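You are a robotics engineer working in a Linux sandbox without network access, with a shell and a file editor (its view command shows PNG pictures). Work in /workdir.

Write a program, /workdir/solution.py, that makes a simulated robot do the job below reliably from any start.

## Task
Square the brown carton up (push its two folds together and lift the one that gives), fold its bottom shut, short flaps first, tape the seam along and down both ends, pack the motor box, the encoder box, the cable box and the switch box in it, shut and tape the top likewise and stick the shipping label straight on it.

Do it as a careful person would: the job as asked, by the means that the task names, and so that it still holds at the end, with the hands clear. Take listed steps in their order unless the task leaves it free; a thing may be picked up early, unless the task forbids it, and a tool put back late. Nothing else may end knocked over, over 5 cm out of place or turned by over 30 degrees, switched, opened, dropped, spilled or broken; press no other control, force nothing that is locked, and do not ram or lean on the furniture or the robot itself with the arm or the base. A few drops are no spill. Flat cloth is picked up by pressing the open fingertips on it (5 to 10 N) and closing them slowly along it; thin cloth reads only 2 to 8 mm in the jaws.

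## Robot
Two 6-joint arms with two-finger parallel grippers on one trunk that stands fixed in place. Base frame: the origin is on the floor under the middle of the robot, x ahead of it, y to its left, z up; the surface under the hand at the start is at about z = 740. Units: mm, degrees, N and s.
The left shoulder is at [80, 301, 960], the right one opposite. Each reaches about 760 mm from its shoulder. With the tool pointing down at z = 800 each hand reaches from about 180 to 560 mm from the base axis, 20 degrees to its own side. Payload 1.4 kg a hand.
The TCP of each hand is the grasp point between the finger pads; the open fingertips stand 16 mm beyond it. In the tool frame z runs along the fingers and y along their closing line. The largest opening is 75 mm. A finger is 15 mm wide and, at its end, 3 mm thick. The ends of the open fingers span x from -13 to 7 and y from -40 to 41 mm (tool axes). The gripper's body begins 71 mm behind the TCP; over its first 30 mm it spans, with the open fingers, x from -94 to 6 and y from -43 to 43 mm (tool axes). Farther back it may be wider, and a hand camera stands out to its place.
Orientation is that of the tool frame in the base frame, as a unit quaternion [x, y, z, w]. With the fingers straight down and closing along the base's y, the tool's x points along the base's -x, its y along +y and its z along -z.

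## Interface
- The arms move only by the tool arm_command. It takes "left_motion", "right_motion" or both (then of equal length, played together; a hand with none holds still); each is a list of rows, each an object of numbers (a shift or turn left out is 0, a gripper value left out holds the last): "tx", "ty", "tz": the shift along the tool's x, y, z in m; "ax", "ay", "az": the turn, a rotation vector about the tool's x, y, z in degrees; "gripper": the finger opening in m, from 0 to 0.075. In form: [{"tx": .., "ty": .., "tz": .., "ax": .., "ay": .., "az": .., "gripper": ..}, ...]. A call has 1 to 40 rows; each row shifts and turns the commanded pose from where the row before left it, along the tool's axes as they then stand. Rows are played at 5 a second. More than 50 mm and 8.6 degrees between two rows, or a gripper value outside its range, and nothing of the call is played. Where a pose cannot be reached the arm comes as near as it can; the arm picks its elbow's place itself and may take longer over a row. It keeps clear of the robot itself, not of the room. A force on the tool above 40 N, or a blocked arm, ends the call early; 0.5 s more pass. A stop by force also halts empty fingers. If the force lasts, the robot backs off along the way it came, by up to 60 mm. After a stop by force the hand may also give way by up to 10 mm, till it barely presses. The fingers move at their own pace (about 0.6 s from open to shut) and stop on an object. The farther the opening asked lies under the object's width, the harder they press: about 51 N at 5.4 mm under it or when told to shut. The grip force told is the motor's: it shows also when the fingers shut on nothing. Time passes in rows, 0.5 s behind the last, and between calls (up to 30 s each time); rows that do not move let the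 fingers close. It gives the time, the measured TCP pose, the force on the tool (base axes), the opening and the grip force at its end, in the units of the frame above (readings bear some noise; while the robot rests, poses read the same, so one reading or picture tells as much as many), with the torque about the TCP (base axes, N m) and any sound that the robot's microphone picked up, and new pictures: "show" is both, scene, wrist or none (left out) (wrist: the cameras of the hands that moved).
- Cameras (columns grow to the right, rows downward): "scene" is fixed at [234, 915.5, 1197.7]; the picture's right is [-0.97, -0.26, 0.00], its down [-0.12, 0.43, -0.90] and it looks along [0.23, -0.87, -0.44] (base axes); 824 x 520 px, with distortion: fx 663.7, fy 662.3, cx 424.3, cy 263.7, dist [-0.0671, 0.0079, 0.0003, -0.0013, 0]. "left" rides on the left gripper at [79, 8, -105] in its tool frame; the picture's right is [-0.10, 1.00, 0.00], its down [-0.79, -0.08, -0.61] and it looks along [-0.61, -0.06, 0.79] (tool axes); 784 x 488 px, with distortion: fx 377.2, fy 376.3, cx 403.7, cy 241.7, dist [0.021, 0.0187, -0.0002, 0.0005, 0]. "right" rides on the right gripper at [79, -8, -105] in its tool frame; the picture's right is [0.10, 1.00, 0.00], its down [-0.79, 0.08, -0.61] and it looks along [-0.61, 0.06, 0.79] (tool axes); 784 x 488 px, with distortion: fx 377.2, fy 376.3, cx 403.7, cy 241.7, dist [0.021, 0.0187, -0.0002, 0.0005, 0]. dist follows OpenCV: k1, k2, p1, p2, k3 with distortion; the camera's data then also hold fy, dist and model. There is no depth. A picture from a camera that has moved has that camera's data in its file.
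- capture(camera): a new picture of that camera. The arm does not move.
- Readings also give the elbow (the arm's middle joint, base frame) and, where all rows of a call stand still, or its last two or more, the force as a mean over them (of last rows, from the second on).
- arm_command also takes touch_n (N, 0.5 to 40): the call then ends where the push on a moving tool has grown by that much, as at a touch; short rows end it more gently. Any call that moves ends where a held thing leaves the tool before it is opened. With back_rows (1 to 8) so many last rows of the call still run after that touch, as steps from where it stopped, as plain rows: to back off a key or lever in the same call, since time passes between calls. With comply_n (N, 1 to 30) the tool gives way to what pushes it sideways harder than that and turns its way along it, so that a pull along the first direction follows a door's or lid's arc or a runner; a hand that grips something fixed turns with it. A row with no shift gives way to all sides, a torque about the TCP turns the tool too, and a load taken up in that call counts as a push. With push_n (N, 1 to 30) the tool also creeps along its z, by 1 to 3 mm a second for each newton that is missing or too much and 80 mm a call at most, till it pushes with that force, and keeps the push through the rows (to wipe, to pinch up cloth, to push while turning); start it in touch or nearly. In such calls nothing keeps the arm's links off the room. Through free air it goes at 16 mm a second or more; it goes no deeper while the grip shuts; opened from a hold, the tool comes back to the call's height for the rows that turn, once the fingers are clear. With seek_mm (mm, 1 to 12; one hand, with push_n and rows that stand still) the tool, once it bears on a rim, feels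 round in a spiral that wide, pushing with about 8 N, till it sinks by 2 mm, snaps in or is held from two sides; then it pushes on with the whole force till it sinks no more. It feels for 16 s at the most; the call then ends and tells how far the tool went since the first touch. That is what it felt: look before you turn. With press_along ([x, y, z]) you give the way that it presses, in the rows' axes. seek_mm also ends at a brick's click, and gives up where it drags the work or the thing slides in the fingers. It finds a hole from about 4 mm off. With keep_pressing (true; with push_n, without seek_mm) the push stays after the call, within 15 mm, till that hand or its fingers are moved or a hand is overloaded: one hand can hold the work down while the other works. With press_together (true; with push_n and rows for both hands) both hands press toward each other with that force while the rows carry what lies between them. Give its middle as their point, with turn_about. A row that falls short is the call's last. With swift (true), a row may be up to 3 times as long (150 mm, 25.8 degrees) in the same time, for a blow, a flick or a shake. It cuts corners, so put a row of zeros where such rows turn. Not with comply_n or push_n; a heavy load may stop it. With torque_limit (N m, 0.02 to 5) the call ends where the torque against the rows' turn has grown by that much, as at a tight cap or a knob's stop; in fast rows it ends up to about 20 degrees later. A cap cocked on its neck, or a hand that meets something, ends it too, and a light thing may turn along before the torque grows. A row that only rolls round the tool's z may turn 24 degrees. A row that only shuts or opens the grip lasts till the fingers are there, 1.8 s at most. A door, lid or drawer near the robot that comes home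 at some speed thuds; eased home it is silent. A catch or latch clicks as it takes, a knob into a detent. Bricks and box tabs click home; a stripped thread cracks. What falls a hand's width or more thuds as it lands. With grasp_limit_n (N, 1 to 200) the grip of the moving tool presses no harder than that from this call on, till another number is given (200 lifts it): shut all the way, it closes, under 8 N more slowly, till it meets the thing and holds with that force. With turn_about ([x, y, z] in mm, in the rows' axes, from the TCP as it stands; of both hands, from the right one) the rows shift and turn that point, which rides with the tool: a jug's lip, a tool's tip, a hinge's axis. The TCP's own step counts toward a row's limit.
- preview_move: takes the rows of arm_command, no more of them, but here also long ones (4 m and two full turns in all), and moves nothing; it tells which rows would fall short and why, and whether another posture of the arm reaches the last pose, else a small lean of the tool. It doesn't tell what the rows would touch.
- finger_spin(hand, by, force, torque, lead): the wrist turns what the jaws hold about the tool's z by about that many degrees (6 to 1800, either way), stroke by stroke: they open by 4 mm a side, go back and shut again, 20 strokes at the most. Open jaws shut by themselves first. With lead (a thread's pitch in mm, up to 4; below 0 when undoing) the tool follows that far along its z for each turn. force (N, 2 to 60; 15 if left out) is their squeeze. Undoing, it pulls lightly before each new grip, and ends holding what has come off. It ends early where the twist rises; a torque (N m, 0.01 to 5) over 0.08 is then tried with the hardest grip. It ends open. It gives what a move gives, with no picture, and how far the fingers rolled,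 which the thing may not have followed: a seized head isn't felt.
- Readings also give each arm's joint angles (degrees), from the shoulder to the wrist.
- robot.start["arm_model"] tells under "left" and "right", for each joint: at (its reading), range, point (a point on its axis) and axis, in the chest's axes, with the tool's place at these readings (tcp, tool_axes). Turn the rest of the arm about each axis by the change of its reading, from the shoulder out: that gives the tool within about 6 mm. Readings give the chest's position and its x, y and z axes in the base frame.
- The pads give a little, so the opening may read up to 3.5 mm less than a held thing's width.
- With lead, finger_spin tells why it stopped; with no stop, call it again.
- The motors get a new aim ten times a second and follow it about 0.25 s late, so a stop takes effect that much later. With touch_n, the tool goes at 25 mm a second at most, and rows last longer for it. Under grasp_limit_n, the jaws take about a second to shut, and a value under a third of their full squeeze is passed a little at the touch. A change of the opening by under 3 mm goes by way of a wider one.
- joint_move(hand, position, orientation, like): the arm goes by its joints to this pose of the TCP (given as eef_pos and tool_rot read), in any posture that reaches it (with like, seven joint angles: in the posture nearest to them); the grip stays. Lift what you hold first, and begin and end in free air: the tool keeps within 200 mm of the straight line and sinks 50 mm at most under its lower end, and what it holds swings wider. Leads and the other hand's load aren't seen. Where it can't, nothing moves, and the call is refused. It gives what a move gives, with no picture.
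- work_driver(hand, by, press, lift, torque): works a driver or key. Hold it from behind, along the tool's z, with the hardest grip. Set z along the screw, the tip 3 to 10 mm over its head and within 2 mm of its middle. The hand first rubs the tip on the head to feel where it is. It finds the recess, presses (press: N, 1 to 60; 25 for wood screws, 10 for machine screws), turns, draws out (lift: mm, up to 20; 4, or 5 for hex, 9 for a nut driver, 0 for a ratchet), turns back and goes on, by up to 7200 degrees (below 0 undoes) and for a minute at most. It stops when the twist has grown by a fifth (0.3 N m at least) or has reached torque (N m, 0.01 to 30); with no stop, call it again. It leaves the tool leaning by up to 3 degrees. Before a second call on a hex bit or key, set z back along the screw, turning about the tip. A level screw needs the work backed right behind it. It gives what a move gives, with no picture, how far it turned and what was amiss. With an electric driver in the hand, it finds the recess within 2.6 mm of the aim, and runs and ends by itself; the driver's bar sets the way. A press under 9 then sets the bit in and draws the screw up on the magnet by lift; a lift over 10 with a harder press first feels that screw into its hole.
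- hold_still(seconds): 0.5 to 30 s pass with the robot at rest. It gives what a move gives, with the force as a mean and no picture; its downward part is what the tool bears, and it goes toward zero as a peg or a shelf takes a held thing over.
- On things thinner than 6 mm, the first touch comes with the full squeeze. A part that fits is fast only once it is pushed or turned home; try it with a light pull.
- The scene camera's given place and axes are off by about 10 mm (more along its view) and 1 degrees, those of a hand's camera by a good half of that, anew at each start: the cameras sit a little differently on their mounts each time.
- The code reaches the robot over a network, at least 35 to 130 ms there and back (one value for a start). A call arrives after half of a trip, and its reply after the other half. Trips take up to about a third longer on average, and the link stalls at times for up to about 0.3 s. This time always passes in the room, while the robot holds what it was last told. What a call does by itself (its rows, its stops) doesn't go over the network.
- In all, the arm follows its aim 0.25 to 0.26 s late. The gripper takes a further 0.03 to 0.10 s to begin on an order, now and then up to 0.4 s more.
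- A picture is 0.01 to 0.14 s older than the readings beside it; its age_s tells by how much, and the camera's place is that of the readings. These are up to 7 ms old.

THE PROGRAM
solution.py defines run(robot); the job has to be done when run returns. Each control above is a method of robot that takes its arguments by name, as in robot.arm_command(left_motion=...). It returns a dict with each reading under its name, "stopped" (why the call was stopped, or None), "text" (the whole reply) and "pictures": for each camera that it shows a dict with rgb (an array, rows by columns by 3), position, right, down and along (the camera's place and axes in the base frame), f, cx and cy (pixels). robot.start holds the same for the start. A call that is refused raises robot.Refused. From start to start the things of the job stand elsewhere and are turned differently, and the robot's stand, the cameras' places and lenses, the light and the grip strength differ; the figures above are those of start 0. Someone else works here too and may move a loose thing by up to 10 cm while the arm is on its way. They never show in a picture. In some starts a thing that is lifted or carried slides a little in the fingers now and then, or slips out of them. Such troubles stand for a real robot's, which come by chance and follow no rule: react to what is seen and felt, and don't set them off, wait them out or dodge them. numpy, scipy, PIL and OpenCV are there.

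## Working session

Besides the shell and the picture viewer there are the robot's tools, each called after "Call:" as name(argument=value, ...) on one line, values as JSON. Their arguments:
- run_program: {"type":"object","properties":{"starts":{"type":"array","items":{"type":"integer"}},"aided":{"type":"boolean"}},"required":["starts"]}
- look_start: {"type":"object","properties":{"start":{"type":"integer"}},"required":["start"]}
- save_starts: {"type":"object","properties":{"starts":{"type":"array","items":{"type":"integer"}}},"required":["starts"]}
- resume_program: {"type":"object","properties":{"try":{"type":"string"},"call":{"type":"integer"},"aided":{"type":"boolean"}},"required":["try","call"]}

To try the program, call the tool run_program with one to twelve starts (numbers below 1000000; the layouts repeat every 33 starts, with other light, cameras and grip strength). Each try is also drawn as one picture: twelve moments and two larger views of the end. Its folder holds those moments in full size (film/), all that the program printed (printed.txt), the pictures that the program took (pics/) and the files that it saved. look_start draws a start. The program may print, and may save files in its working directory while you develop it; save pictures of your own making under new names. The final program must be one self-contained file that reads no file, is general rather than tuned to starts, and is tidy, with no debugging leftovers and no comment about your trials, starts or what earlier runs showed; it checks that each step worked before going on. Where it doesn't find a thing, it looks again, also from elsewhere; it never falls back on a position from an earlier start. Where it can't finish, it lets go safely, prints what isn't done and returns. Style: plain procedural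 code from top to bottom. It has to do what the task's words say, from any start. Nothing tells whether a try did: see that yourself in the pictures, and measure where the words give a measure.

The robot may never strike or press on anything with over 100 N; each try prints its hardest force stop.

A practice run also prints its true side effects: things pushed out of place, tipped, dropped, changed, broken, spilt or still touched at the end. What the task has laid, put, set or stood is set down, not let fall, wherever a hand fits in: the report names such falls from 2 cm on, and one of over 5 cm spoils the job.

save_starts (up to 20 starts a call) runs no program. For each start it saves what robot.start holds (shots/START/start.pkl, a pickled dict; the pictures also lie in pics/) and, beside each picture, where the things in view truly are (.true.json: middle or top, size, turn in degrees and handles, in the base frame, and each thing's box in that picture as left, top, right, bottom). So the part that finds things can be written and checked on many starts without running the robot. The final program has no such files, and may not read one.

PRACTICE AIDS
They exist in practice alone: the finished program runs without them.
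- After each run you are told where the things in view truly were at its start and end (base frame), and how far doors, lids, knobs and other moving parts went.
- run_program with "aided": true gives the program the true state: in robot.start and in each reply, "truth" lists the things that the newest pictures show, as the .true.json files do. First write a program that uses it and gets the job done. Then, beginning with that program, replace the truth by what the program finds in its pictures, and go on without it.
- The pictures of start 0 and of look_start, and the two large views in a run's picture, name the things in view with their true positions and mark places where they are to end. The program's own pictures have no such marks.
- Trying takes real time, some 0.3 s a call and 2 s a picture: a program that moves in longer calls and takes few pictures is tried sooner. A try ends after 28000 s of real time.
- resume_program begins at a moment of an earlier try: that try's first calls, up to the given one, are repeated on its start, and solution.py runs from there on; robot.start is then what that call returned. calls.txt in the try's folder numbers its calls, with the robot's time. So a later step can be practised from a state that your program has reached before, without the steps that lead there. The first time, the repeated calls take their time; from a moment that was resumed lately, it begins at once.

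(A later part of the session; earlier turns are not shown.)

Call:
run_program(starts=[18,19,20,21,22,24,25,26,27,28,29,30], aided=false)

```text
start 18: the program ran to its end; ended at 45 s after 39 calls; force stops 0; side effects: none; picture: runs/100_start18/film.png
truly, at the start (base frame, mm): brown carton middle [361.0, -2.0, 742.0], turned -60.0 degrees; motor box middle [443.0, 234.0, 760.0], turned -151.0 degrees; brown carton inside top [323.0, -24.0, 828.0], turned -60.0 degrees; encoder box middle [590.0, 137.0, 757.0], turned 171.0 degrees; cable box middle [601.0, 227.0, 754.0], turned -19.0 degrees; switch box middle [641.0, 449.0, 755.0], turned -29.0 degrees; shipping label middle [660.0, -328.0, 815.0], turned -120.0 degrees; brown carton left bottom flap middle [266.0, -16.0, 749.0], turned to 0.0 degrees (shut 90.0, open 0.0); brown carton front bottom flap middle [280.0, -49.0, 742.0], turned to 0.0 degrees (shut 90.0, open 0.0); brown carton left wall middle [344.0, 28.0, 749.0], turned to 2.0 degrees (shut 90.0, open 0.0); brown carton back bottom flap middle [364.0, -196.0, 752.0], turned to 0.0 degrees (shut 90.0, open 0.0); tennis ball middle [461.0, 443.0, 777.0], turned -79.0 degrees; brown carton back wall middle [446.0, -150.0, 752.0], turned to 178.0 degrees (shut 90.0, open 0.0); brown carton right bottom flap middle [385.0, -225.0, 745.0], turned to -0.0 degrees (shut 90.0, open 0.0); white dish middle [461.0, 443.0, 751.0], turned -79.0 degrees; brown carton left top flap middle [422.0, 73.0, 749.0], turned to 0.0 degrees (shut 90.0, open 0.0)
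truly, at the end (base frame, mm): brown carton middle [361.0, -2.0, 742.0], turned -60.0 degrees; motor box middle [443.0, 234.0, 760.0], turned -151.0 degrees; brown carton inside top [323.0, -24.0, 828.0], turned -60.0 degrees; encoder box middle [590.0, 137.0, 757.0], turned 171.0 degrees; cable box middle [601.0, 227.0, 754.0], turned -19.0 degrees; switch box middle [641.0, 449.0, 755.0], turned -29.0 degrees; shipping label middle [660.0, -328.0, 815.0], turned -120.0 degrees; tennis ball middle [461.0, 443.0, 777.0], turned -79.0 degrees; red tape gun middle [414.0, -372.0, 769.0], turned 14.0 degrees; white dish middle [461.0, 443.0, 751.0], turned -79.0 degrees; brown carton right bottom flap middle [385.0, -225.0, 745.0], turned to -0.0 degrees (shut 90.0, open 0.0); brown carton back bottom flap middle [364.0, -196.0, 752.0], turned to 0.0 degrees (shut 90.0, open 0.0); brown carton right wall middle [463.0, -181.0, 745.0], turned to 2.0 degrees (shut 90.0, open 0.0); brown carton back wall middle [446.0, -150.0, 752.0], turned to 178.0 degrees (shut 90.0, open 0.0); label feeder middle [683.0, -342.0, 777.0], turned -120.0 degrees
truly, parts that move: brown carton left bottom flap turns from 90 (shut) to 0 (open) degrees: 0 at the start, 0 to 0 on the way, 0 at the end; brown carton front bottom flap turns from 90 (shut) to 0 (open) degrees: 0 at the start, 0 to 0 on the way, 0 at the end; brown carton left wall turns from 90 (shut) to 0 (open) degrees: 2 at the start, 2 to 2 on the way, 2 at the end; brown carton back bottom flap turns from 90 (shut) to 0 (open) degrees: 0 at the start, 0 to 0 on the way, 0 at the end; brown carton back wall turns from 90 (shut) to 0 (open) degrees: 178 at the start, 178 to 178 on the way, 178 at the end; brown carton right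 bottom flap turns from 90 (shut) to 0 (open) degrees: -0 at the start, -0 to -0 on the way, -0 at the end; brown carton left top flap turns from 90 (shut) to 0 (open) degrees: 0 at the start, 0 to 0 on the way, 0 at the end; brown carton right top flap turns from 90 (shut) to 0 (open) degrees: -0 at the start, -0 to -0 on the way, -0 at the end
The carton is packed, taped and labelled.

start 19: the program ran to its end; ended at 45 s after 39 calls; force stops 0; side effects: none; picture: runs/100_start19/film.png
truly, at the start (base frame, mm): brown carton middle [358.0, 5.0, 742.0], turned -90.0 degrees; motor box middle [221.0, 200.0, 760.0], turned -45.0 degrees; brown carton inside top [313.0, 5.0, 828.0], turned -90.0 degrees; encoder box middle [467.0, 249.0, 757.0], turned 100.0 degrees; cable box middle [523.0, 363.0, 754.0], turned -163.0 degrees; switch box middle [254.0, 326.0, 755.0], turned -60.0 degrees; shipping label middle [628.0, -349.0, 815.0], turned -78.0 degrees; brown carton left wall middle [358.0, 40.0, 749.0], turned to 2.0 degrees (shut 90.0, open 0.0); brown carton back bottom flap middle [264.0, -164.0, 752.0], turned to 0.0 degrees (shut 90.0, open 0.0); brown carton left bottom flap middle [268.0, 41.0, 749.0], turned to 0.0 degrees (shut 90.0, open 0.0); brown carton front bottom flap middle [264.0, 5.0, 742.0], turned to 0.0 degrees (shut 90.0, open 0.0); brown carton left top flap middle [448.0, 40.0, 749.0], turned to 0.0 degrees (shut 90.0, open 0.0); brown carton back wall middle [357.0, -165.0, 752.0], turned to 178.0 degrees (shut 90.0, open 0.0); brown carton right bottom flap middle [267.0, -200.0, 745.0], turned to -0.0 degrees (shut 90.0, open 0.0); brown carton right wall middle [357.0, -200.0, 745.0], turned to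 2.0 degrees (shut 90.0, open 0.0); brown carton front top flap middle [452.0, 5.0, 742.0], turned to 0.0 degrees (shut 90.0, open 0.0)
truly, at the end (base frame, mm): brown carton middle [358.0, 5.0, 742.0], turned -90.0 degrees; motor box middle [221.0, 200.0, 760.0], turned -45.0 degrees; brown carton inside top [313.0, 5.0, 828.0], turned -90.0 degrees; encoder box middle [467.0, 249.0, 757.0], turned 100.0 degrees; cable box middle [523.0, 363.0, 754.0], turned -163.0 degrees; switch box middle [254.0, 326.0, 755.0], turned -60.0 degrees; shipping label middle [628.0, -349.0, 815.0], turned -78.0 degrees; tennis ball middle [293.0, 484.0, 777.0], turned -115.0 degrees; white dish middle [293.0, 484.0, 751.0], turned -115.0 degrees; red tape gun middle [362.0, -362.0, 769.0], turned 0.0 degrees; brown carton right wall middle [357.0, -200.0, 745.0], turned to 2.0 degrees (shut 90.0, open 0.0); brown carton right bottom flap middle [267.0, -200.0, 745.0], turned to -0.0 degrees (shut 90.0, open 0.0); brown carton right top flap middle [447.0, -200.0, 745.0], turned to -0.0 degrees (shut 90.0, open 0.0); brown carton back wall middle [357.0, -165.0, 752.0], turned to 178.0 degrees (shut 90.0, open 0.0); brown carton back bottom flap middle [264.0, -164.0, 752.0], turned to 0.0 degrees (shut 90.0, open 0.0); brown carton back top flap middle [451.0, -165.0, 752.0], turned to 0.0 degrees (shut 90.0, open 0.0)
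truly, parts that move: brown carton left wall turns from 90 (shut) to 0 (open) degrees: 2 at the start, 2 to 2 on the way, 2 at the end; brown carton back bottom flap turns from 90 (shut) to 0 (open) degrees: 0 at the start, 0 to 0 on the way, 0 at the end; brown carton left bottom flap turns from 90 (shut) to 0 (open) degrees: 0 at the start, 0 to 0 on the way, 0 at the end; brown carton front bottom flap turns from 90 (shut) to 0 (open) degrees: 0 at the start, 0 to 0 on the way, 0 at the end; brown carton left top flap turns from 90 (shut) to 0 (open) degrees: 0 at the start, 0 to 0 on the way, 0 at the end; brown carton back wall turns from 90 (shut) to 0 (open) degrees: 178 at the start, 178 to 178 on the way, 178 at the end; brown carton right bottom flap turns from 90 (shut) to 0 (open) degrees: -0 at the start, -0 to -0 on the way, -0 at the end; brown carton right wall turns from 90 (shut) to 0 (open) degrees: 2 at the start, 2 to 2 on the way, 2 at the end
The carton is packed, taped and labelled.

start 20: the program ran to its end; ended at 47 s after 39 calls; force stops 0; side effects: none; picture: runs/100_start20/film.png
truly, at the start (base frame, mm): brown carton middle [487.0, 9.0, 742.0], turned -81.0 degrees; motor box middle [364.0, 247.0, 760.0], turned 96.0 degrees; brown carton inside top [443.0, 2.0, 828.0], turned -81.0 degrees; encoder box middle [668.0, 386.0, 757.0], turned -119.0 degrees; cable box middle [640.0, 262.0, 754.0], turned -174.0 degrees; switch box middle [460.0, 190.0, 755.0], turned 19.0 degrees; shipping label middle [739.0, -400.0, 815.0], turned -112.0 degrees; brown carton back bottom flap middle [420.0, -174.0, 752.0], turned to 0.0 degrees (shut 90.0, open 0.0); brown carton front bottom flap middle [394.0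, -6.0, 742.0], turned to 0.0 degrees (shut 90.0, open 0.0); blue shorts middle [126.0, 593.0, 766.0], its own corners (two of the hem, then the upper outer ends) [[176.0, 578.0, 741.0], [94.0, 547.0, 741.0], [83.0, 605.0, 761.0], [91.0, 624.0, 741.0]], the middle of its top edge [44.0, 573.0, 759.0], 28% lying open; brown carton left bottom flap middle [392.0, 30.0, 749.0], turned to 0.0 degrees (shut 90.0, open 0.0); brown carton right bottom flap middle [429.0, -208.0, 745.0], turned to -0.0 degrees (shut 90.0, open 0.0); tennis ball middle [492.0, 500.0, 777.0], turned -117.0 degrees; brown carton back wall middle [512.0, -159.0, 752.0], turned to 178.0 degrees (shut 90.0, open 0.0); white dish middle [492.0, 500.0, 751.0], turned -117.0 degrees; brown carton left wall middle [481.0, 43.0, 749.0], turned to 2.0 degrees (shut 90.0, open 0.0)
truly, at the end (base frame, mm): brown carton middle [487.0, 9.0, 742.0], turned -81.0 degrees; motor box middle [364.0, 247.0, 760.0], turned 96.0 degrees; brown carton inside top [443.0, 2.0, 828.0], turned -81.0 degrees; encoder box middle [668.0, 386.0, 757.0], turned -119.0 degrees; cable box middle [640.0, 262.0, 754.0], turned -174.0 degrees; switch box middle [460.0, 190.0, 755.0], turned 19.0 degrees; shipping label middle [739.0, -400.0, 815.0], turned -112.0 degrees; tennis ball middle [492.0, 500.0, 777.0], turned -117.0 degrees; white dish middle [492.0, 500.0, 751.0], turned -117.0 degrees; red tape gun middle [509.0, -411.0, 769.0], turned 8.0 degrees; blue shorts middle [126.0, 593.0, 766.0], its own corners (two of the hem, then the upper outer ends) [[176.0, 578.0, 741.0], [94.0, 547.0, 741.0], [83.0, 605.0, 761.0], [91.0, 624.0, 741.0]], the middle of its top edge [44.0, 573.0, 759.0], 28% lying open; brown carton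 right bottom flap middle [429.0, -208.0, 745.0], turned to -0.0 degrees (shut 90.0, open 0.0); brown carton back bottom flap middle [420.0, -174.0, 752.0], turned to 0.0 degrees (shut 90.0, open 0.0); brown carton right wall middle [518.0, -194.0, 745.0], turned to 2.0 degrees (shut 90.0, open 0.0); brown carton back wall middle [512.0, -159.0, 752.0], turned to 178.0 degrees (shut 90.0, open 0.0)
truly, parts that move: brown carton back bottom flap turns from 90 (shut) to 0 (open) degrees: 0 at the start, 0 to 0 on the way, 0 at the end; brown carton front bottom flap turns from 90 (shut) to 0 (open) degrees: 0 at the start, 0 to 0 on the way, 0 at the end; brown carton left bottom flap turns from 90 (shut) to 0 (open) degrees: 0 at the start, 0 to 0 on the way, 0 at the end; brown carton right bottom flap turns from 90 (shut) to 0 (open) degrees: -0 at the start, -0 to -0 on the way, -0 at the end; brown carton back wall turns from 90 (shut) to 0 (open) degrees: 178 at the start, 178 to 178 on the way, 178 at the end; brown carton left wall turns from 90 (shut) to 0 (open) degrees: 2 at the start, 2 to 2 on the way, 2 at the end; brown carton right wall turns from 90 (shut) to 0 (open) degrees: 2 at the start, 2 to 2 on the way, 2 at the end; brown carton back top flap turns from 90 (shut) to 0 (open) degrees: 0 at the start, 0 to 0 on the way, 0 at the end
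The carton is packed, taped and labelled.

start 21: the program ran to its end; ended at 46 s after 39 calls; force stops 0; side effects: none; picture: runs/100_start21/film.png
truly, at the start (base frame, mm): brown carton middle [467.0, 118.0, 742.0], turned -90.0 degrees; motor box middle [305.0, 279.0, 760.0], turned -170.0 degrees; brown carton inside top [422.0, 118.0, 828.0], turned -90.0 degrees; encoder box middle [437.0, 309.0, 757.0], turned -113.0 degrees; cable box middle [525.0, 335.0, 754.0], turned -89.0 degrees; switch box middle [614.0, 353.0, 755.0], turned -18.0 degrees; shipping label middle [629.0, -348.0, 815.0], turned -78.0 degrees; tennis ball middle [375.0, 482.0, 777.0], turned -88.0 degrees; brown carton back bottom flap middle [374.0, -52.0, 752.0], turned to 0.0 degrees (shut 90.0, open 0.0); white dish middle [375.0, 482.0, 751.0], turned -88.0 degrees; brown carton right bottom flap middle [378.0, -87.0, 745.0], turned to -0.0 degrees (shut 90.0, open 0.0); brown carton back wall middle [468.0, -51.0, 752.0], turned to 178.0 degrees (shut 90.0, open 0.0); brown carton front bottom flap middle [373.0, 118.0, 742.0], turned to 0.0 degrees (shut 90.0, open 0.0); brown carton right wall middle [468.0, -87.0, 745.0], turned to 2.0 degrees (shut 90.0, open 0.0); brown carton left bottom flap middle [377.0, 153.0, 749.0], turned to 0.0 degrees (shut 90.0, open 0.0); brown carton left wall middle [467.0, 154.0, 749.0], turned to 2.0 degrees (shut 90.0, open 0.0)
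truly, at the end (base frame, mm): brown carton middle [467.0, 118.0, 742.0], turned -90.0 degrees; motor box middle [305.0, 279.0, 760.0], turned -170.0 degrees; brown carton inside top [422.0, 118.0, 828.0], turned -90.0 degrees; encoder box middle [437.0, 309.0, 757.0], turned -113.0 degrees; cable box middle [525.0, 335.0, 754.0], turned -89.0 degrees; switch box middle [614.0, 353.0, 755.0], turned -18.0 degrees; shipping label middle [629.0, -348.0, 815.0], turned -78.0 degrees; tennis ball middle [375.0, 482.0, 777.0], turned -88.0 degrees; white dish middle [375.0, 482.0, 751.0], turned -88.0 degrees; red tape gun middle [399.0, -316.0, 769.0], turned 7.0 degrees; brown carton left bottom flap middle [377.0, 153.0, 749.0], turned to 0.0 degrees (shut 90.0, open 0.0); label feeder middle [654.0, -343.0, 777.0], turned -78.0 degrees; brown carton left wall middle [467.0, 154.0, 749.0], turned to 2.0 degrees (shut 90.0, open 0.0)
truly, parts that move: brown carton back bottom flap turns from 90 (shut) to 0 (open) degrees: 0 at the start, 0 to 0 on the way, 0 at the end; brown carton right bottom flap turns from 90 (shut) to 0 (open) degrees: -0 at the start, -0 to -0 on the way, -0 at the end; brown carton back wall turns from 90 (shut) to 0 (open) degrees: 178 at the start, 178 to 178 on the way, 178 at the end; brown carton front bottom flap turns from 90 (shut) to 0 (open) degrees: 0 at the start, 0 to 0 on the way, 0 at the end; brown carton right wall turns from 90 (shut) to 0 (open) degrees: 2 at the start, 2 to 2 on the way, 2 at the end; brown carton left bottom flap turns from 90 (shut) to 0 (open) degrees: 0 at the start, 0 to 0 on the way, 0 at the end; brown carton left wall turns from 90 (shut) to 0 (open) degrees: 2 at the start, 2 to 2 on the way,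 2 at the end; brown carton left top flap turns from 90 (shut) to 0 (open) degrees: 0 at the start, 0 to 0 on the way, 0 at the end
The carton is packed, taped and labelled.

start 22: the program ran to its end; ended at 47 s after 39 calls; force stops 0; side effects: none; picture: runs/100_start22/film.png
truly, at the start (base frame, mm): brown carton middle [471.0, 25.0, 742.0], turned -65.0 degrees; motor box middle [447.0, 255.0, 760.0], turned 84.0 degrees; brown carton inside top [430.0, 7.0, 828.0], turned -65.0 degrees; encoder box middle [636.0, 341.0, 757.0], turned -117.0 degrees; cable box middle [677.0, 220.0, 754.0], turned 157.0 degrees; switch box middle [574.0, 216.0, 755.0], turned -78.0 degrees; shipping label middle [738.0, -399.0, 815.0], turned -62.0 degrees; brown carton front bottom flap middle [386.0, -14.0, 742.0], turned to 0.0 degrees (shut 90.0, open 0.0); brown carton left bottom flap middle [375.0, 20.0, 749.0], turned to 0.0 degrees (shut 90.0, open 0.0); brown carton back bottom flap middle [456.0, -168.0, 752.0], turned to 0.0 degrees (shut 90.0, open 0.0); blue shorts middle [126.0, 593.0, 766.0], its own corners (two of the hem, then the upper outer ends) [[176.0, 578.0, 741.0], [94.0, 547.0, 741.0], [83.0, 605.0, 761.0], [91.0, 624.0, 741.0]], the middle of its top edge [44.0, 573.0, 759.0], 28% lying open; tennis ball middle [484.0, 468.0, 777.0], turned -88.0 degrees; brown carton left wall middle [456.0, 57.0, 749.0], turned to 2.0 degrees (shut 90.0, open 0.0); brown carton right bottom flap middle [474.0, -199.0, 745.0], turned to -0.0 degrees (shut 90.0, open 0.0); white dish middle [484.0, 468.0, 751.0], turned -88.0 degrees; brown carton back wall middle [542.0, -129.0, 752.0], turned to 178.0 degrees (shut 90.0, open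 0.0)
truly, at the end (base frame, mm): brown carton middle [471.0, 25.0, 742.0], turned -65.0 degrees; motor box middle [447.0, 255.0, 760.0], turned 84.0 degrees; brown carton inside top [430.0, 7.0, 828.0], turned -65.0 degrees; encoder box middle [636.0, 341.0, 757.0], turned -117.0 degrees; cable box middle [677.0, 220.0, 754.0], turned 157.0 degrees; switch box middle [574.0, 216.0, 755.0], turned -78.0 degrees; shipping label middle [738.0, -399.0, 815.0], turned -62.0 degrees; tennis ball middle [484.0, 468.0, 777.0], turned -88.0 degrees; white dish middle [484.0, 468.0, 751.0], turned -88.0 degrees; red tape gun middle [497.0, -400.0, 769.0], turned 11.0 degrees; blue shorts middle [126.0, 593.0, 766.0], its own corners (two of the hem, then the upper outer ends) [[176.0, 578.0, 741.0], [94.0, 547.0, 741.0], [83.0, 605.0, 761.0], [91.0, 624.0, 741.0]], the middle of its top edge [44.0, 573.0, 759.0], 28% lying open; brown carton right bottom flap middle [474.0, -199.0, 745.0], turned to -0.0 degrees (shut 90.0, open 0.0); brown carton back bottom flap middle [456.0, -168.0, 752.0], turned to 0.0 degrees (shut 90.0, open 0.0)
truly, parts that move: brown carton front bottom flap turns from 90 (shut) to 0 (open) degrees: 0 at the start, 0 to 0 on the way, 0 at the end; brown carton left bottom flap turns from 90 (shut) to 0 (open) degrees: 0 at the start, 0 to 0 on the way, 0 at the end; brown carton back bottom flap turns from 90 (shut) to 0 (open) degrees: 0 at the start, 0 to 0 on the way, 0 at the end; brown carton left wall turns from 90 (shut) to 0 (open) degrees: 2 at the start, 2 to 2 on the way, 2 at the end; brown carton right bottom flap turns from 90 (shut) to 0 (open) degrees: -0 at the start, -0 to -0 on the way, -0 at the end; brown carton back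 wall turns from 90 (shut) to 0 (open) degrees: 178 at the start, 178 to 178 on the way, 178 at the end; brown carton right wall turns from 90 (shut) to 0 (open) degrees: 2 at the start, 2 to 2 on the way, 2 at the end; brown carton left top flap turns from 90 (shut) to 0 (open) degrees: 0 at the start, 0 to 0 on the way, 0 at the end
The carton is packed, taped and labelled.

start 24: the program ran to its end; ended at 48 s after 39 calls; force stops 0; side effects: none; picture: runs/100_start24/film.png
truly, at the start (base frame, mm): brown carton middle [414.0, 161.0, 742.0], turned -119.0 degrees; motor box middle [212.0, 380.0, 760.0], turned -150.0 degrees; brown carton inside top [375.0, 183.0, 828.0], turned -119.0 degrees; encoder box middle [316.0, 383.0, 757.0], turned -84.0 degrees; cable box middle [473.0, 391.0, 754.0], turned -53.0 degrees; switch box middle [585.0, 413.0, 755.0], turned 72.0 degrees; shipping label middle [627.0, -343.0, 815.0], turned -68.0 degrees; brown carton back bottom flap middle [249.0, 59.0, 752.0], turned to 0.0 degrees (shut 90.0, open 0.0); brown carton back wall middle [331.0, 13.0, 752.0], turned to 178.0 degrees (shut 90.0, open 0.0); brown carton left bottom flap middle [352.0, 236.0, 749.0], turned to 0.0 degrees (shut 90.0, open 0.0); brown carton back top flap middle [413.0, -33.0, 752.0], turned to 0.0 degrees (shut 90.0, open 0.0); tennis ball middle [237.0, 509.0, 777.0], turned -81.0 degrees; brown carton front bottom flap middle [332.0, 207.0, 742.0], turned to 0.0 degrees (shut 90.0, open 0.0); white dish middle [237.0, 509.0, 751.0], turned -81.0 degrees; brown carton left wall middle [431.0, 192.0, 749.0], turned to 2.0 degrees (shut 90.0, open 0.0); brown carton front top flap middle [496.0, 115.0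, 742.0], turned to 0.0 degrees (shut 90.0, open 0.0)
truly, at the end (base frame, mm): brown carton middle [414.0, 161.0, 742.0], turned -119.0 degrees; motor box middle [212.0, 380.0, 760.0], turned -150.0 degrees; brown carton inside top [375.0, 183.0, 828.0], turned -119.0 degrees; encoder box middle [316.0, 383.0, 757.0], turned -84.0 degrees; cable box middle [473.0, 391.0, 754.0], turned -53.0 degrees; switch box middle [585.0, 413.0, 755.0], turned 72.0 degrees; shipping label middle [627.0, -343.0, 815.0], turned -68.0 degrees; tennis ball middle [237.0, 509.0, 777.0], turned -81.0 degrees; white dish middle [237.0, 509.0, 751.0], turned -81.0 degrees; red tape gun middle [388.0, -265.0, 769.0], turned 29.0 degrees; brown carton left bottom flap middle [352.0, 236.0, 749.0], turned to 0.0 degrees (shut 90.0, open 0.0); brown carton front bottom flap middle [332.0, 207.0, 742.0], turned to 0.0 degrees (shut 90.0, open 0.0); brown carton left wall middle [431.0, 192.0, 749.0], turned to 2.0 degrees (shut 90.0, open 0.0); label feeder middle [651.0, -333.0, 777.0], turned -68.0 degrees; brown carton left top flap middle [509.0, 148.0, 749.0], turned to 0.0 degrees (shut 90.0, open 0.0)
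truly, parts that move: brown carton back bottom flap turns from 90 (shut) to 0 (open) degrees: 0 at the start, 0 to 0 on the way, 0 at the end; brown carton back wall turns from 90 (shut) to 0 (open) degrees: 178 at the start, 178 to 178 on the way, 178 at the end; brown carton left bottom flap turns from 90 (shut) to 0 (open) degrees: 0 at the start, 0 to 0 on the way, 0 at the end; brown carton back top flap turns from 90 (shut) to 0 (open) degrees: 0 at the start, 0 to 0 on the way, 0 at the end; brown carton front bottom flap turns from 90 (shut) to 0 (open) degrees: 0 at the start, 0 to 0 on the way, 0 at the end; brown carton left wall turns from 90 (shut) to 0 (open) degrees: 2 at the start, 2 to 2 on the way, 2 at the end; brown carton front top flap turns from 90 (shut) to 0 (open) degrees: 0 at the start, 0 to 0 on the way, 0 at the end; brown carton left top flap turns from 90 (shut) to 0 (open) degrees: 0 at the start, 0 to 0 on the way, 0 at the end
The carton is packed, taped and labelled.

start 25: the program ran to its end; ended at 45 s after 39 calls; force stops 0; side effects: none; picture: runs/100_start25/film.png
truly, at the start (base frame, mm): brown carton middle [322.0, 116.0, 742.0], turned -92.0 degrees; motor box middle [238.0, 343.0, 760.0], turned 59.0 degrees; brown carton inside top [277.0, 117.0, 828.0], turned -92.0 degrees; encoder box middle [538.0, 250.0, 757.0], turned 150.0 degrees; cable box middle [634.0, 367.0, 754.0], turned 22.0 degrees; switch box middle [368.0, 314.0, 755.0], turned -167.0 degrees; shipping label middle [641.0, -307.0, 815.0], turned -121.0 degrees; brown carton left wall middle [323.0, 151.0, 749.0], turned to 2.0 degrees (shut 90.0, open 0.0); brown carton back bottom flap middle [223.0, -51.0, 752.0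], turned to 0.0 degrees (shut 90.0, open 0.0); brown carton back wall middle [316.0, -54.0, 752.0], turned to 178.0 degrees (shut 90.0, open 0.0); brown carton left bottom flap middle [233.0, 154.0, 749.0], turned to 0.0 degrees (shut 90.0, open 0.0); brown carton right bottom flap middle [225.0, -86.0, 745.0], turned to -0.0 degrees (shut 90.0, open 0.0); brown carton right wall middle [315.0, -89.0, 745.0], turned to 2.0 degrees (shut 90.0, open 0.0); brown carton front bottom flap middle [228.0, 119.0, 742.0], turned to 0.0 degrees (shut 90.0, open 0.0); brown carton left top flap middle [413.0, 148.0, 749.0], turned to 0.0 degrees (shut 90.0, open 0.0); brown carton back top flap middle [410.0, -57.0, 752.0], turned to 0.0 degrees (shut 90.0, open 0.0)
truly, at the end (base frame, mm): brown carton middle [322.0, 116.0, 742.0], turned -92.0 degrees; motor box middle [238.0, 343.0, 760.0], turned 59.0 degrees; brown carton inside top [277.0, 117.0, 828.0], turned -92.0 degrees; encoder box middle [538.0, 250.0, 757.0], turned 150.0 degrees; cable box middle [634.0, 367.0, 754.0], turned 22.0 degrees; switch box middle [368.0, 314.0, 755.0], turned -167.0 degrees; shipping label middle [641.0, -307.0, 815.0], turned -121.0 degrees; tennis ball middle [387.0, 462.0, 777.0], turned -114.0 degrees; white dish middle [387.0, 462.0, 751.0], turned -114.0 degrees; red tape gun middle [344.0, -296.0, 769.0], turned 2.0 degrees; brown carton left wall middle [323.0, 151.0, 749.0], turned to 2.0 degrees (shut 90.0, open 0.0); brown carton left bottom flap middle [233.0, 154.0, 749.0], turned to 0.0 degrees (shut 90.0, open 0.0); brown carton left top flap middle [413.0, 148.0, 749.0], turned to 0.0 degrees (shut 90.0, open 0.0); label feeder middle [664.0, -320.0, 777.0], turned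 -121.0 degrees; brown carton front bottom flap middle [228.0, 119.0, 742.0], turned to 0.0 degrees (shut 90.0, open 0.0)
truly, parts that move: brown carton left wall turns from 90 (shut) to 0 (open) degrees: 2 at the start, 2 to 2 on the way, 2 at the end; brown carton back bottom flap turns from 90 (shut) to 0 (open) degrees: 0 at the start, 0 to 0 on the way, 0 at the end; brown carton back wall turns from 90 (shut) to 0 (open) degrees: 178 at the start, 178 to 178 on the way, 178 at the end; brown carton left bottom flap turns from 90 (shut) to 0 (open) degrees: 0 at the start, 0 to 0 on the way, 0 at the end; brown carton right bottom flap turns from 90 (shut) to 0 (open) degrees: -0 at the start, -0 to -0 on the way, -0 at the end; brown carton right wall turns from 90 (shut) to 0 (open) degrees: 2 at the start, 2 to 2 on the way, 2 at the end; brown carton front bottom flap turns from 90 (shut) to 0 (open) degrees: 0 at the start, 0 to 0 on the way, 0 at the end; brown carton left top flap turns from 90 (shut) to 0 (open) degrees: 0 at the start, 0 to 0 on the way, 0 at the end
The carton is packed, taped and labelled.

start 26: the program ran to its end; ended at 45 s after 39 calls; force stops 0; side effects: none; picture: runs/100_start26/film.png
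truly, at the start (base frame, mm): brown carton middle [368.0, 60.0, 742.0], turned -84.0 degrees; motor box middle [414.0, 311.0, 760.0], turned 4.0 degrees; brown carton inside top [324.0, 56.0, 828.0], turned -84.0 degrees; encoder box middle [575.0, 245.0, 757.0], turned -40.0 degrees; cable box middle [546.0, 373.0, 754.0], turned -56.0 degrees; switch box middle [695.0, 242.0, 755.0], turned -117.0 degrees; shipping label middle [677.0, -350.0, 815.0], turned -103.0 degrees; brown carton back bottom flap middle [292.0, -118.0, 752.0], turned to 0.0 degrees (shut 90.0, open 0.0); brown carton right bottom flap middle [299.0, -153.0, 745.0], turned to -0.0 degrees (shut 90.0, open 0.0); brown carton back wall middle [385.0, -109.0, 752.0], turned to 178.0 degrees (shut 90.0, open 0.0); brown carton front bottom flap middle [275.0, 51.0, 742.0], turned to 0.0 degrees (shut 90.0, open 0.0); brown carton left bottom flap middle [275.0, 86.0, 749.0], turned to 0.0 degrees (shut 90.0, open 0.0); brown carton right wall middle [389.0, -144.0, 745.0], turned to 2.0 degrees (shut 90.0, open 0.0); brown carton left wall middle [365.0, 95.0, 749.0], turned to 2.0 degrees (shut 90.0, open 0.0); brown carton back top flap middle [479.0, -100.0, 752.0], turned to 0.0 degrees (shut 90.0, open 0.0); brown carton right top flap middle [478.0, -135.0, 745.0], turned to -0.0 degrees (shut 90.0, open 0.0)
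truly, at the end (base frame, mm): brown carton middle [368.0, 60.0, 742.0], turned -84.0 degrees; motor box middle [414.0, 311.0, 760.0], turned 4.0 degrees; brown carton inside top [324.0, 56.0, 828.0], turned -84.0 degrees; encoder box middle [575.0, 245.0, 757.0], turned -40.0 degrees; cable box middle [546.0, 373.0, 754.0], turned -56.0 degrees; switch box middle [695.0, 242.0, 755.0], turned -117.0 degrees; shipping label middle [677.0, -350.0, 815.0], turned -103.0 degrees; tennis ball middle [474.0, 511.0, 777.0], turned -122.0 degrees; red tape gun middle [452.0, -369.0, 769.0], turned 8.0 degrees; white dish middle [474.0, 511.0, 751.0], turned -122.0 degrees; brown carton right bottom flap middle [299.0, -153.0, 745.0], turned to -0.0 degrees (shut 90.0, open 0.0); brown carton right wall middle [389.0, -144.0, 745.0], turned to 2.0 degrees (shut 90.0, open 0.0); brown carton back bottom flap middle [292.0, -118.0, 752.0], turned to 0.0 degrees (shut 90.0, open 0.0); brown carton back wall middle [385.0, -109.0, 752.0], turned to 178.0 degrees (shut 90.0, open 0.0)
truly, parts that move: brown carton back bottom flap turns from 90 (shut) to 0 (open) degrees: 0 at the start, 0 to 0 on the way, 0 at the end; brown carton right bottom flap turns from 90 (shut) to 0 (open) degrees: -0 at the start, -0 to -0 on the way, -0 at the end; brown carton back wall turns from 90 (shut) to 0 (open) degrees: 178 at the start, 178 to 178 on the way, 178 at the end; brown carton front bottom flap turns from 90 (shut) to 0 (open) degrees: 0 at the start, 0 to 0 on the way, 0 at the end; brown carton left bottom flap turns from 90 (shut) to 0 (open) degrees: 0 at the start, 0 to 0 on the way, 0 at the end; brown carton right wall turns from 90 (shut) to 0 (open) degrees: 2 at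 the start, 2 to 2 on the way, 2 at the end; brown carton left wall turns from 90 (shut) to 0 (open) degrees: 2 at the start, 2 to 2 on the way, 2 at the end; brown carton back top flap turns from 90 (shut) to 0 (open) degrees: 0 at the start, 0 to 0 on the way, 0 at the end
The carton is packed, taped and labelled.

start 27: the program ran to its end; ended at 45 s after 39 calls; force stops 0; side effects: none; picture: runs/100_start27/film.png
truly, at the start (base frame, mm): brown carton middle [345.0, 28.0, 742.0], turned -86.0 degrees; motor box middle [329.0, 257.0, 760.0], turned -110.0 degrees; brown carton inside top [300.0, 25.0, 828.0], turned -86.0 degrees; encoder box middle [633.0, 169.0, 757.0], turned 126.0 degrees; cable box middle [520.0, 209.0, 754.0], turned -126.0 degrees; switch box middle [624.0, -67.0, 755.0], turned 21.0 degrees; shipping label middle [638.0, -391.0, 815.0], turned -111.0 degrees; brown carton left wall middle [342.0, 63.0, 749.0], turned to 2.0 degrees (shut 90.0, open 0.0); brown carton left bottom flap middle [252.0, 56.0, 749.0], turned to 0.0 degrees (shut 90.0, open 0.0); red tape gun middle [404.0, -392.0, 769.0], turned 5.0 degrees; brown carton front bottom flap middle [251.0, 21.0, 742.0], turned to 0.0 degrees (shut 90.0, open 0.0); brown carton left top flap middle [432.0, 69.0, 749.0], turned to 0.0 degrees (shut 90.0, open 0.0); brown carton front top flap middle [438.0, 35.0, 742.0], turned to 0.0 degrees (shut 90.0, open 0.0); brown carton right bottom flap middle [270.0, -183.0, 745.0], turned to -0.0 degrees (shut 90.0, open 0.0); brown carton right wall middle [360.0, -177.0, 745.0], turned to 2.0 degrees (shut 90.0, open 0.0); brown carton back bottom flap middle [263.0, -148.0, 752.0], turned to 0.0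 degrees (shut 90.0, open 0.0)
truly, at the end (base frame, mm): brown carton middle [345.0, 28.0, 742.0], turned -86.0 degrees; motor box middle [329.0, 257.0, 760.0], turned -110.0 degrees; brown carton inside top [300.0, 25.0, 828.0], turned -86.0 degrees; encoder box middle [633.0, 169.0, 757.0], turned 126.0 degrees; cable box middle [520.0, 209.0, 754.0], turned -126.0 degrees; switch box middle [624.0, -67.0, 755.0], turned 21.0 degrees; shipping label middle [638.0, -391.0, 815.0], turned -111.0 degrees; white dish middle [327.0, 464.0, 751.0], turned -92.0 degrees; red tape gun middle [404.0, -392.0, 769.0], turned 5.0 degrees; brown carton right bottom flap middle [270.0, -183.0, 745.0], turned to -0.0 degrees (shut 90.0, open 0.0); brown carton right wall middle [360.0, -177.0, 745.0], turned to 2.0 degrees (shut 90.0, open 0.0); brown carton back bottom flap middle [263.0, -148.0, 752.0], turned to 0.0 degrees (shut 90.0, open 0.0); label feeder middle [662.0, -400.0, 777.0], turned -111.0 degrees; brown carton back wall middle [357.0, -142.0, 752.0], turned to 178.0 degrees (shut 90.0, open 0.0); brown carton right top flap middle [449.0, -170.0, 745.0], turned to -0.0 degrees (shut 90.0, open 0.0); brown carton back top flap middle [451.0, -135.0, 752.0], turned to 0.0 degrees (shut 90.0, open 0.0)
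truly, parts that move: brown carton left wall turns from 90 (shut) to 0 (open) degrees: 2 at the start, 2 to 2 on the way, 2 at the end; brown carton left bottom flap turns from 90 (shut) to 0 (open) degrees: 0 at the start, 0 to 0 on the way, 0 at the end; brown carton front bottom flap turns from 90 (shut) to 0 (open) degrees: 0 at the start, 0 to 0 on the way, 0 at the end; brown carton left top flap turns from 90 (shut) to 0 (open) degrees: 0 at the start, 0 to 0 on the way, 0 at the end; brown carton front top flap turns from 90 (shut) to 0 (open) degrees: 0 at the start, 0 to 0 on the way, 0 at the end; brown carton right bottom flap turns from 90 (shut) to 0 (open) degrees: -0 at the start, -0 to -0 on the way, -0 at the end; brown carton right wall turns from 90 (shut) to 0 (open) degrees: 2 at the start, 2 to 2 on the way, 2 at the end; brown carton back bottom flap turns from 90 (shut) to 0 (open) degrees: 0 at the start, 0 to 0 on the way, 0 at the end
The carton is packed, taped and labelled.

start 28: the program ran to its end; ended at 48 s after 39 calls; force stops 0; side effects: none; picture: runs/100_start28/film.png
truly, at the start (base frame, mm): brown carton middle [380.0, 5.0, 742.0], turned -90.0 degrees; motor box middle [474.0, 350.0, 760.0], turned -173.0 degrees; brown carton inside top [335.0, 5.0, 828.0], turned -90.0 degrees; encoder box middle [229.0, 172.0, 757.0], turned 162.0 degrees; cable box middle [588.0, 158.0, 754.0], turned 125.0 degrees; switch box middle [333.0, 211.0, 755.0], turned -59.0 degrees; shipping label middle [575.0, -435.0, 815.0], turned -90.0 degrees; brown carton back bottom flap middle [286.0, -165.0, 752.0], turned to 0.0 degrees (shut 90.0, open 0.0); brown carton back wall middle [380.0, -165.0, 752.0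], turned to 178.0 degrees (shut 90.0, open 0.0); brown carton right bottom flap middle [290.0, -200.0, 745.0], turned to -0.0 degrees (shut 90.0, open 0.0); brown carton front bottom flap middle [286.0, 5.0, 742.0], turned to 0.0 degrees (shut 90.0, open 0.0); brown carton right wall middle [380.0, -200.0, 745.0], turned to 2.0 degrees (shut 90.0, open 0.0); brown carton left bottom flap middle [290.0, 40.0, 749.0], turned to 0.0 degrees (shut 90.0, open 0.0); brown carton left wall middle [380.0, 40.0, 749.0], turned to 2.0 degrees (shut 90.0, open 0.0); brown carton back top flap middle [474.0, -165.0, 752.0], turned to 0.0 degrees (shut 90.0, open 0.0); brown carton right top flap middle [470.0, -200.0, 745.0], turned to -0.0 degrees (shut 90.0, open 0.0)
truly, at the end (base frame, mm): brown carton middle [380.0, 5.0, 742.0], turned -90.0 degrees; motor box middle [474.0, 350.0, 760.0], turned -173.0 degrees; brown carton inside top [335.0, 5.0, 828.0], turned -90.0 degrees; encoder box middle [229.0, 172.0, 757.0], turned 162.0 degrees; cable box middle [588.0, 158.0, 754.0], turned 125.0 degrees; switch box middle [333.0, 211.0, 755.0], turned -59.0 degrees; shipping label middle [575.0, -435.0, 815.0], turned -90.0 degrees; tennis ball middle [310.0, 400.0, 777.0], turned -90.0 degrees; red tape gun middle [344.0, -456.0, 769.0], turned 10.0 degrees; white dish middle [310.0, 400.0, 751.0], turned -90.0 degrees; label feeder middle [601.0, -435.0, 777.0], turned -90.0 degrees; brown carton right bottom flap middle [290.0, -200.0, 745.0], turned to -0.0 degrees (shut 90.0, open 0.0); brown carton right wall middle [380.0, -200.0, 745.0], turned to 2.0 degrees (shut 90.0, open 0.0); brown carton back bottom flap middle [286.0, -165.0, 752.0], turned to 0.0 degrees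 (shut 90.0, open 0.0); brown carton back wall middle [380.0, -165.0, 752.0], turned to 178.0 degrees (shut 90.0, open 0.0); brown carton right top flap middle [470.0, -200.0, 745.0], turned to -0.0 degrees (shut 90.0, open 0.0)
truly, parts that move: brown carton back bottom flap turns from 90 (shut) to 0 (open) degrees: 0 at the start, 0 to 0 on the way, 0 at the end; brown carton back wall turns from 90 (shut) to 0 (open) degrees: 178 at the start, 178 to 178 on the way, 178 at the end; brown carton right bottom flap turns from 90 (shut) to 0 (open) degrees: -0 at the start, -0 to -0 on the way, -0 at the end; brown carton front bottom flap turns from 90 (shut) to 0 (open) degrees: 0 at the start, 0 to 0 on the way, 0 at the end; brown carton right wall turns from 90 (shut) to 0 (open) degrees: 2 at the start, 2 to 2 on the way, 2 at the end; brown carton left bottom flap turns from 90 (shut) to 0 (open) degrees: 0 at the start, 0 to 0 on the way, 0 at the end; brown carton left wall turns from 90 (shut) to 0 (open) degrees: 2 at the start, 2 to 2 on the way, 2 at the end; brown carton back top flap turns from 90 (shut) to 0 (open) degrees: 0 at the start, 0 to 0 on the way, 0 at the end
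The carton is packed, taped and labelled.

start 29: the program ran to its end; ended at 46 s after 40 calls; force stops 0; side effects: none; picture: runs/100_start29/film.png
truly, at the start (base frame, mm): brown carton middle [374.0, -30.0, 742.0], turned -94.0 degrees; motor box middle [341.0, 247.0, 760.0], turned -79.0 degrees; brown carton inside top [329.0, -27.0, 828.0], turned -94.0 degrees; encoder box middle [587.0, 318.0, 757.0], turned 86.0 degrees; cable box middle [454.0, 167.0, 754.0], turned -56.0 degrees; switch box middle [495.0, 345.0, 755.0], turned 76.0 degrees; shipping label middle [561.0, -380.0, 815.0], turned -84.0 degrees; brown carton back bottom flap middle [269.0, -194.0, 752.0], turned to 0.0 degrees (shut 90.0, open 0.0); brown carton back wall middle [363.0, -200.0, 752.0], turned to 178.0 degrees (shut 90.0, open 0.0); brown carton front bottom flap middle [280.0, -24.0, 742.0], turned to 0.0 degrees (shut 90.0, open 0.0); brown carton right bottom flap middle [271.0, -229.0, 745.0], turned to -0.0 degrees (shut 90.0, open 0.0); brown carton left bottom flap middle [286.0, 11.0, 749.0], turned to 0.0 degrees (shut 90.0, open 0.0); brown carton right wall middle [361.0, -235.0, 745.0], turned to 2.0 degrees (shut 90.0, open 0.0); brown carton left wall middle [376.0, 5.0, 749.0], turned to 2.0 degrees (shut 90.0, open 0.0); brown carton back top flap middle [456.0, -206.0, 752.0], turned to 0.0 degrees (shut 90.0, open 0.0); brown carton front top flap middle [467.0, -36.0, 742.0], turned to 0.0 degrees (shut 90.0, open 0.0)
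truly, at the end (base frame, mm): brown carton middle [374.0, -30.0, 742.0], turned -94.0 degrees; motor box middle [341.0, 247.0, 760.0], turned -79.0 degrees; brown carton inside top [329.0, -27.0, 828.0], turned -94.0 degrees; encoder box middle [587.0, 318.0, 757.0], turned 86.0 degrees; cable box middle [454.0, 167.0, 754.0], turned -56.0 degrees; switch box middle [495.0, 345.0, 755.0], turned 76.0 degrees; shipping label middle [561.0, -380.0, 815.0], turned -84.0 degrees; tennis ball middle [314.0, 446.0, 777.0], turned -116.0 degrees; red tape gun middle [319.0, -414.0, 769.0], turned 9.0 degrees; white dish middle [314.0, 446.0, 751.0], turned -116.0 degrees; brown carton right wall middle [361.0, -235.0, 745.0], turned to 2.0 degrees (shut 90.0, open 0.0); brown carton right bottom flap middle [271.0, -229.0, 745.0], turned to -0.0 degrees (shut 90.0, open 0.0); label feeder middle [587.0, -378.0, 777.0], turned -84.0 degrees; brown carton right top flap middle [450.0, -241.0, 745.0], turned to -0.0 degrees (shut 90.0, open 0.0); brown carton back wall middle [363.0, -200.0, 752.0], turned to 178.0 degrees (shut 90.0, open 0.0); brown carton back bottom flap middle [269.0, -194.0, 752.0], turned to 0.0 degrees (shut 90.0, open 0.0)
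truly, parts that move: brown carton back bottom flap turns from 90 (shut) to 0 (open) degrees: 0 at the start, 0 to 0 on the way, 0 at the end; brown carton back wall turns from 90 (shut) to 0 (open) degrees: 178 at the start, 178 to 178 on the way, 178 at the end; brown carton front bottom flap turns from 90 (shut) to 0 (open) degrees: 0 at the start, 0 to 0 on the way, 0 at the end; brown carton right bottom flap turns from 90 (shut) to 0 (open) degrees: -0 at the start, -0 to -0 on the way, -0 at the end; brown carton left bottom flap turns from 90 (shut) to 0 (open) degrees: 0 at the start, 0 to 0 on the way, 0 at the end; brown carton right wall turns from 90 (shut) to 0 (open) degrees: 2 at the start, 2 to 2 on the way, 2 at the end; brown carton left wall turns from 90 (shut) to 0 (open) degrees: 2 at the start, 2 to 2 on the way, 2 at the end; brown carton back top flap turns from 90 (shut) to 0 (open) degrees: 0 at the start, 0 to 0 on the way, 0 at the end
The carton is packed, taped and labelled.

start 30: the program ran to its end; ended at 45 s after 39 calls; force stops 0; side effects: none; picture: runs/100_start30/film.png
truly, at the start (base frame, mm): brown carton middle [481.0, 5.0, 742.0], turned -101.0 degrees; motor box middle [317.0, 227.0, 760.0], turned -75.0 degrees; brown carton inside top [438.0, 14.0, 828.0], turned -101.0 degrees; encoder box middle [667.0, 184.0, 757.0], turned -20.0 degrees; cable box middle [475.0, 273.0, 754.0], turned 162.0 degrees; switch box middle [616.0, 336.0, 755.0], turned -90.0 degrees; shipping label middle [703.0, -403.0, 815.0], turned -102.0 degrees; brown carton back bottom flap middle [357.0, -144.0, 752.0], turned to 0.0 degrees (shut 90.0, open 0.0); brown carton right bottom flap middle [355.0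, -179.0, 745.0], turned to -0.0 degrees (shut 90.0, open 0.0); brown carton back wall middle [450.0, -161.0, 752.0], turned to 178.0 degrees (shut 90.0, open 0.0); brown carton left bottom flap middle [400.0, 57.0, 749.0], turned to 0.0 degrees (shut 90.0, open 0.0); brown carton right wall middle [443.0, -196.0, 745.0], turned to 2.0 degrees (shut 90.0, open 0.0); brown carton front bottom flap middle [389.0, 23.0, 742.0], turned to 0.0 degrees (shut 90.0, open 0.0); brown carton left wall middle [488.0, 40.0, 749.0], turned to 2.0 degrees (shut 90.0, open 0.0); tennis ball middle [355.0, 440.0, 777.0], turned -124.0 degrees; brown carton back top flap middle [542.0, -179.0, 752.0], turned to 0.0 degrees (shut 90.0, open 0.0)
truly, at the end (base frame, mm): brown carton middle [481.0, 5.0, 742.0], turned -101.0 degrees; motor box middle [317.0, 227.0, 760.0], turned -75.0 degrees; brown carton inside top [438.0, 14.0, 828.0], turned -101.0 degrees; encoder box middle [667.0, 184.0, 757.0], turned -20.0 degrees; cable box middle [475.0, 273.0, 754.0], turned 162.0 degrees; switch box middle [616.0, 336.0, 755.0], turned -90.0 degrees; shipping label middle [703.0, -403.0, 815.0], turned -102.0 degrees; tennis ball middle [355.0, 440.0, 777.0], turned -124.0 degrees; white dish middle [355.0, 440.0, 751.0], turned -124.0 degrees; red tape gun middle [475.0, -405.0, 769.0], turned 32.0 degrees; brown carton right bottom flap middle [355.0, -179.0, 745.0], turned to -0.0 degrees (shut 90.0, open 0.0); brown carton right wall middle [443.0, -196.0, 745.0], turned to 2.0 degrees (shut 90.0, open 0.0); brown carton back bottom flap middle [357.0, -144.0, 752.0], turned to 0.0 degrees (shut 90.0, open 0.0); brown carton back wall middle [450.0, -161.0, 752.0], turned to 178.0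 degrees (shut 90.0, open 0.0); brown carton right top flap middle [531.0, -213.0, 745.0], turned to -0.0 degrees (shut 90.0, open 0.0); brown carton back top flap middle [542.0, -179.0, 752.0], turned to 0.0 degrees (shut 90.0, open 0.0)
truly, parts that move: brown carton back bottom flap turns from 90 (shut) to 0 (open) degrees: 0 at the start, 0 to 0 on the way, 0 at the end; brown carton right bottom flap turns from 90 (shut) to 0 (open) degrees: -0 at the start, -0 to -0 on the way, -0 at the end; brown carton back wall turns from 90 (shut) to 0 (open) degrees: 178 at the start, 178 to 178 on the way, 178 at the end; brown carton left bottom flap turns from 90 (shut) to 0 (open) degrees: 0 at the start, 0 to 0 on the way, 0 at the end; brown carton right wall turns from 90 (shut) to 0 (open) degrees: 2 at the start, 2 to 2 on the way, 2 at the end; brown carton front bottom flap turns from 90 (shut) to 0 (open) degrees: 0 at the start, 0 to 0 on the way, 0 at the end; brown carton left wall turns from 90 (shut) to 0 (open) degrees: 2 at the start, 2 to 2 on the way, 2 at the end; brown carton back top flap turns from 90 (shut) to 0 (open) degrees: 0 at the start, 0 to 0 on the way, 0 at the end
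The carton is packed, taped and labelled.
```

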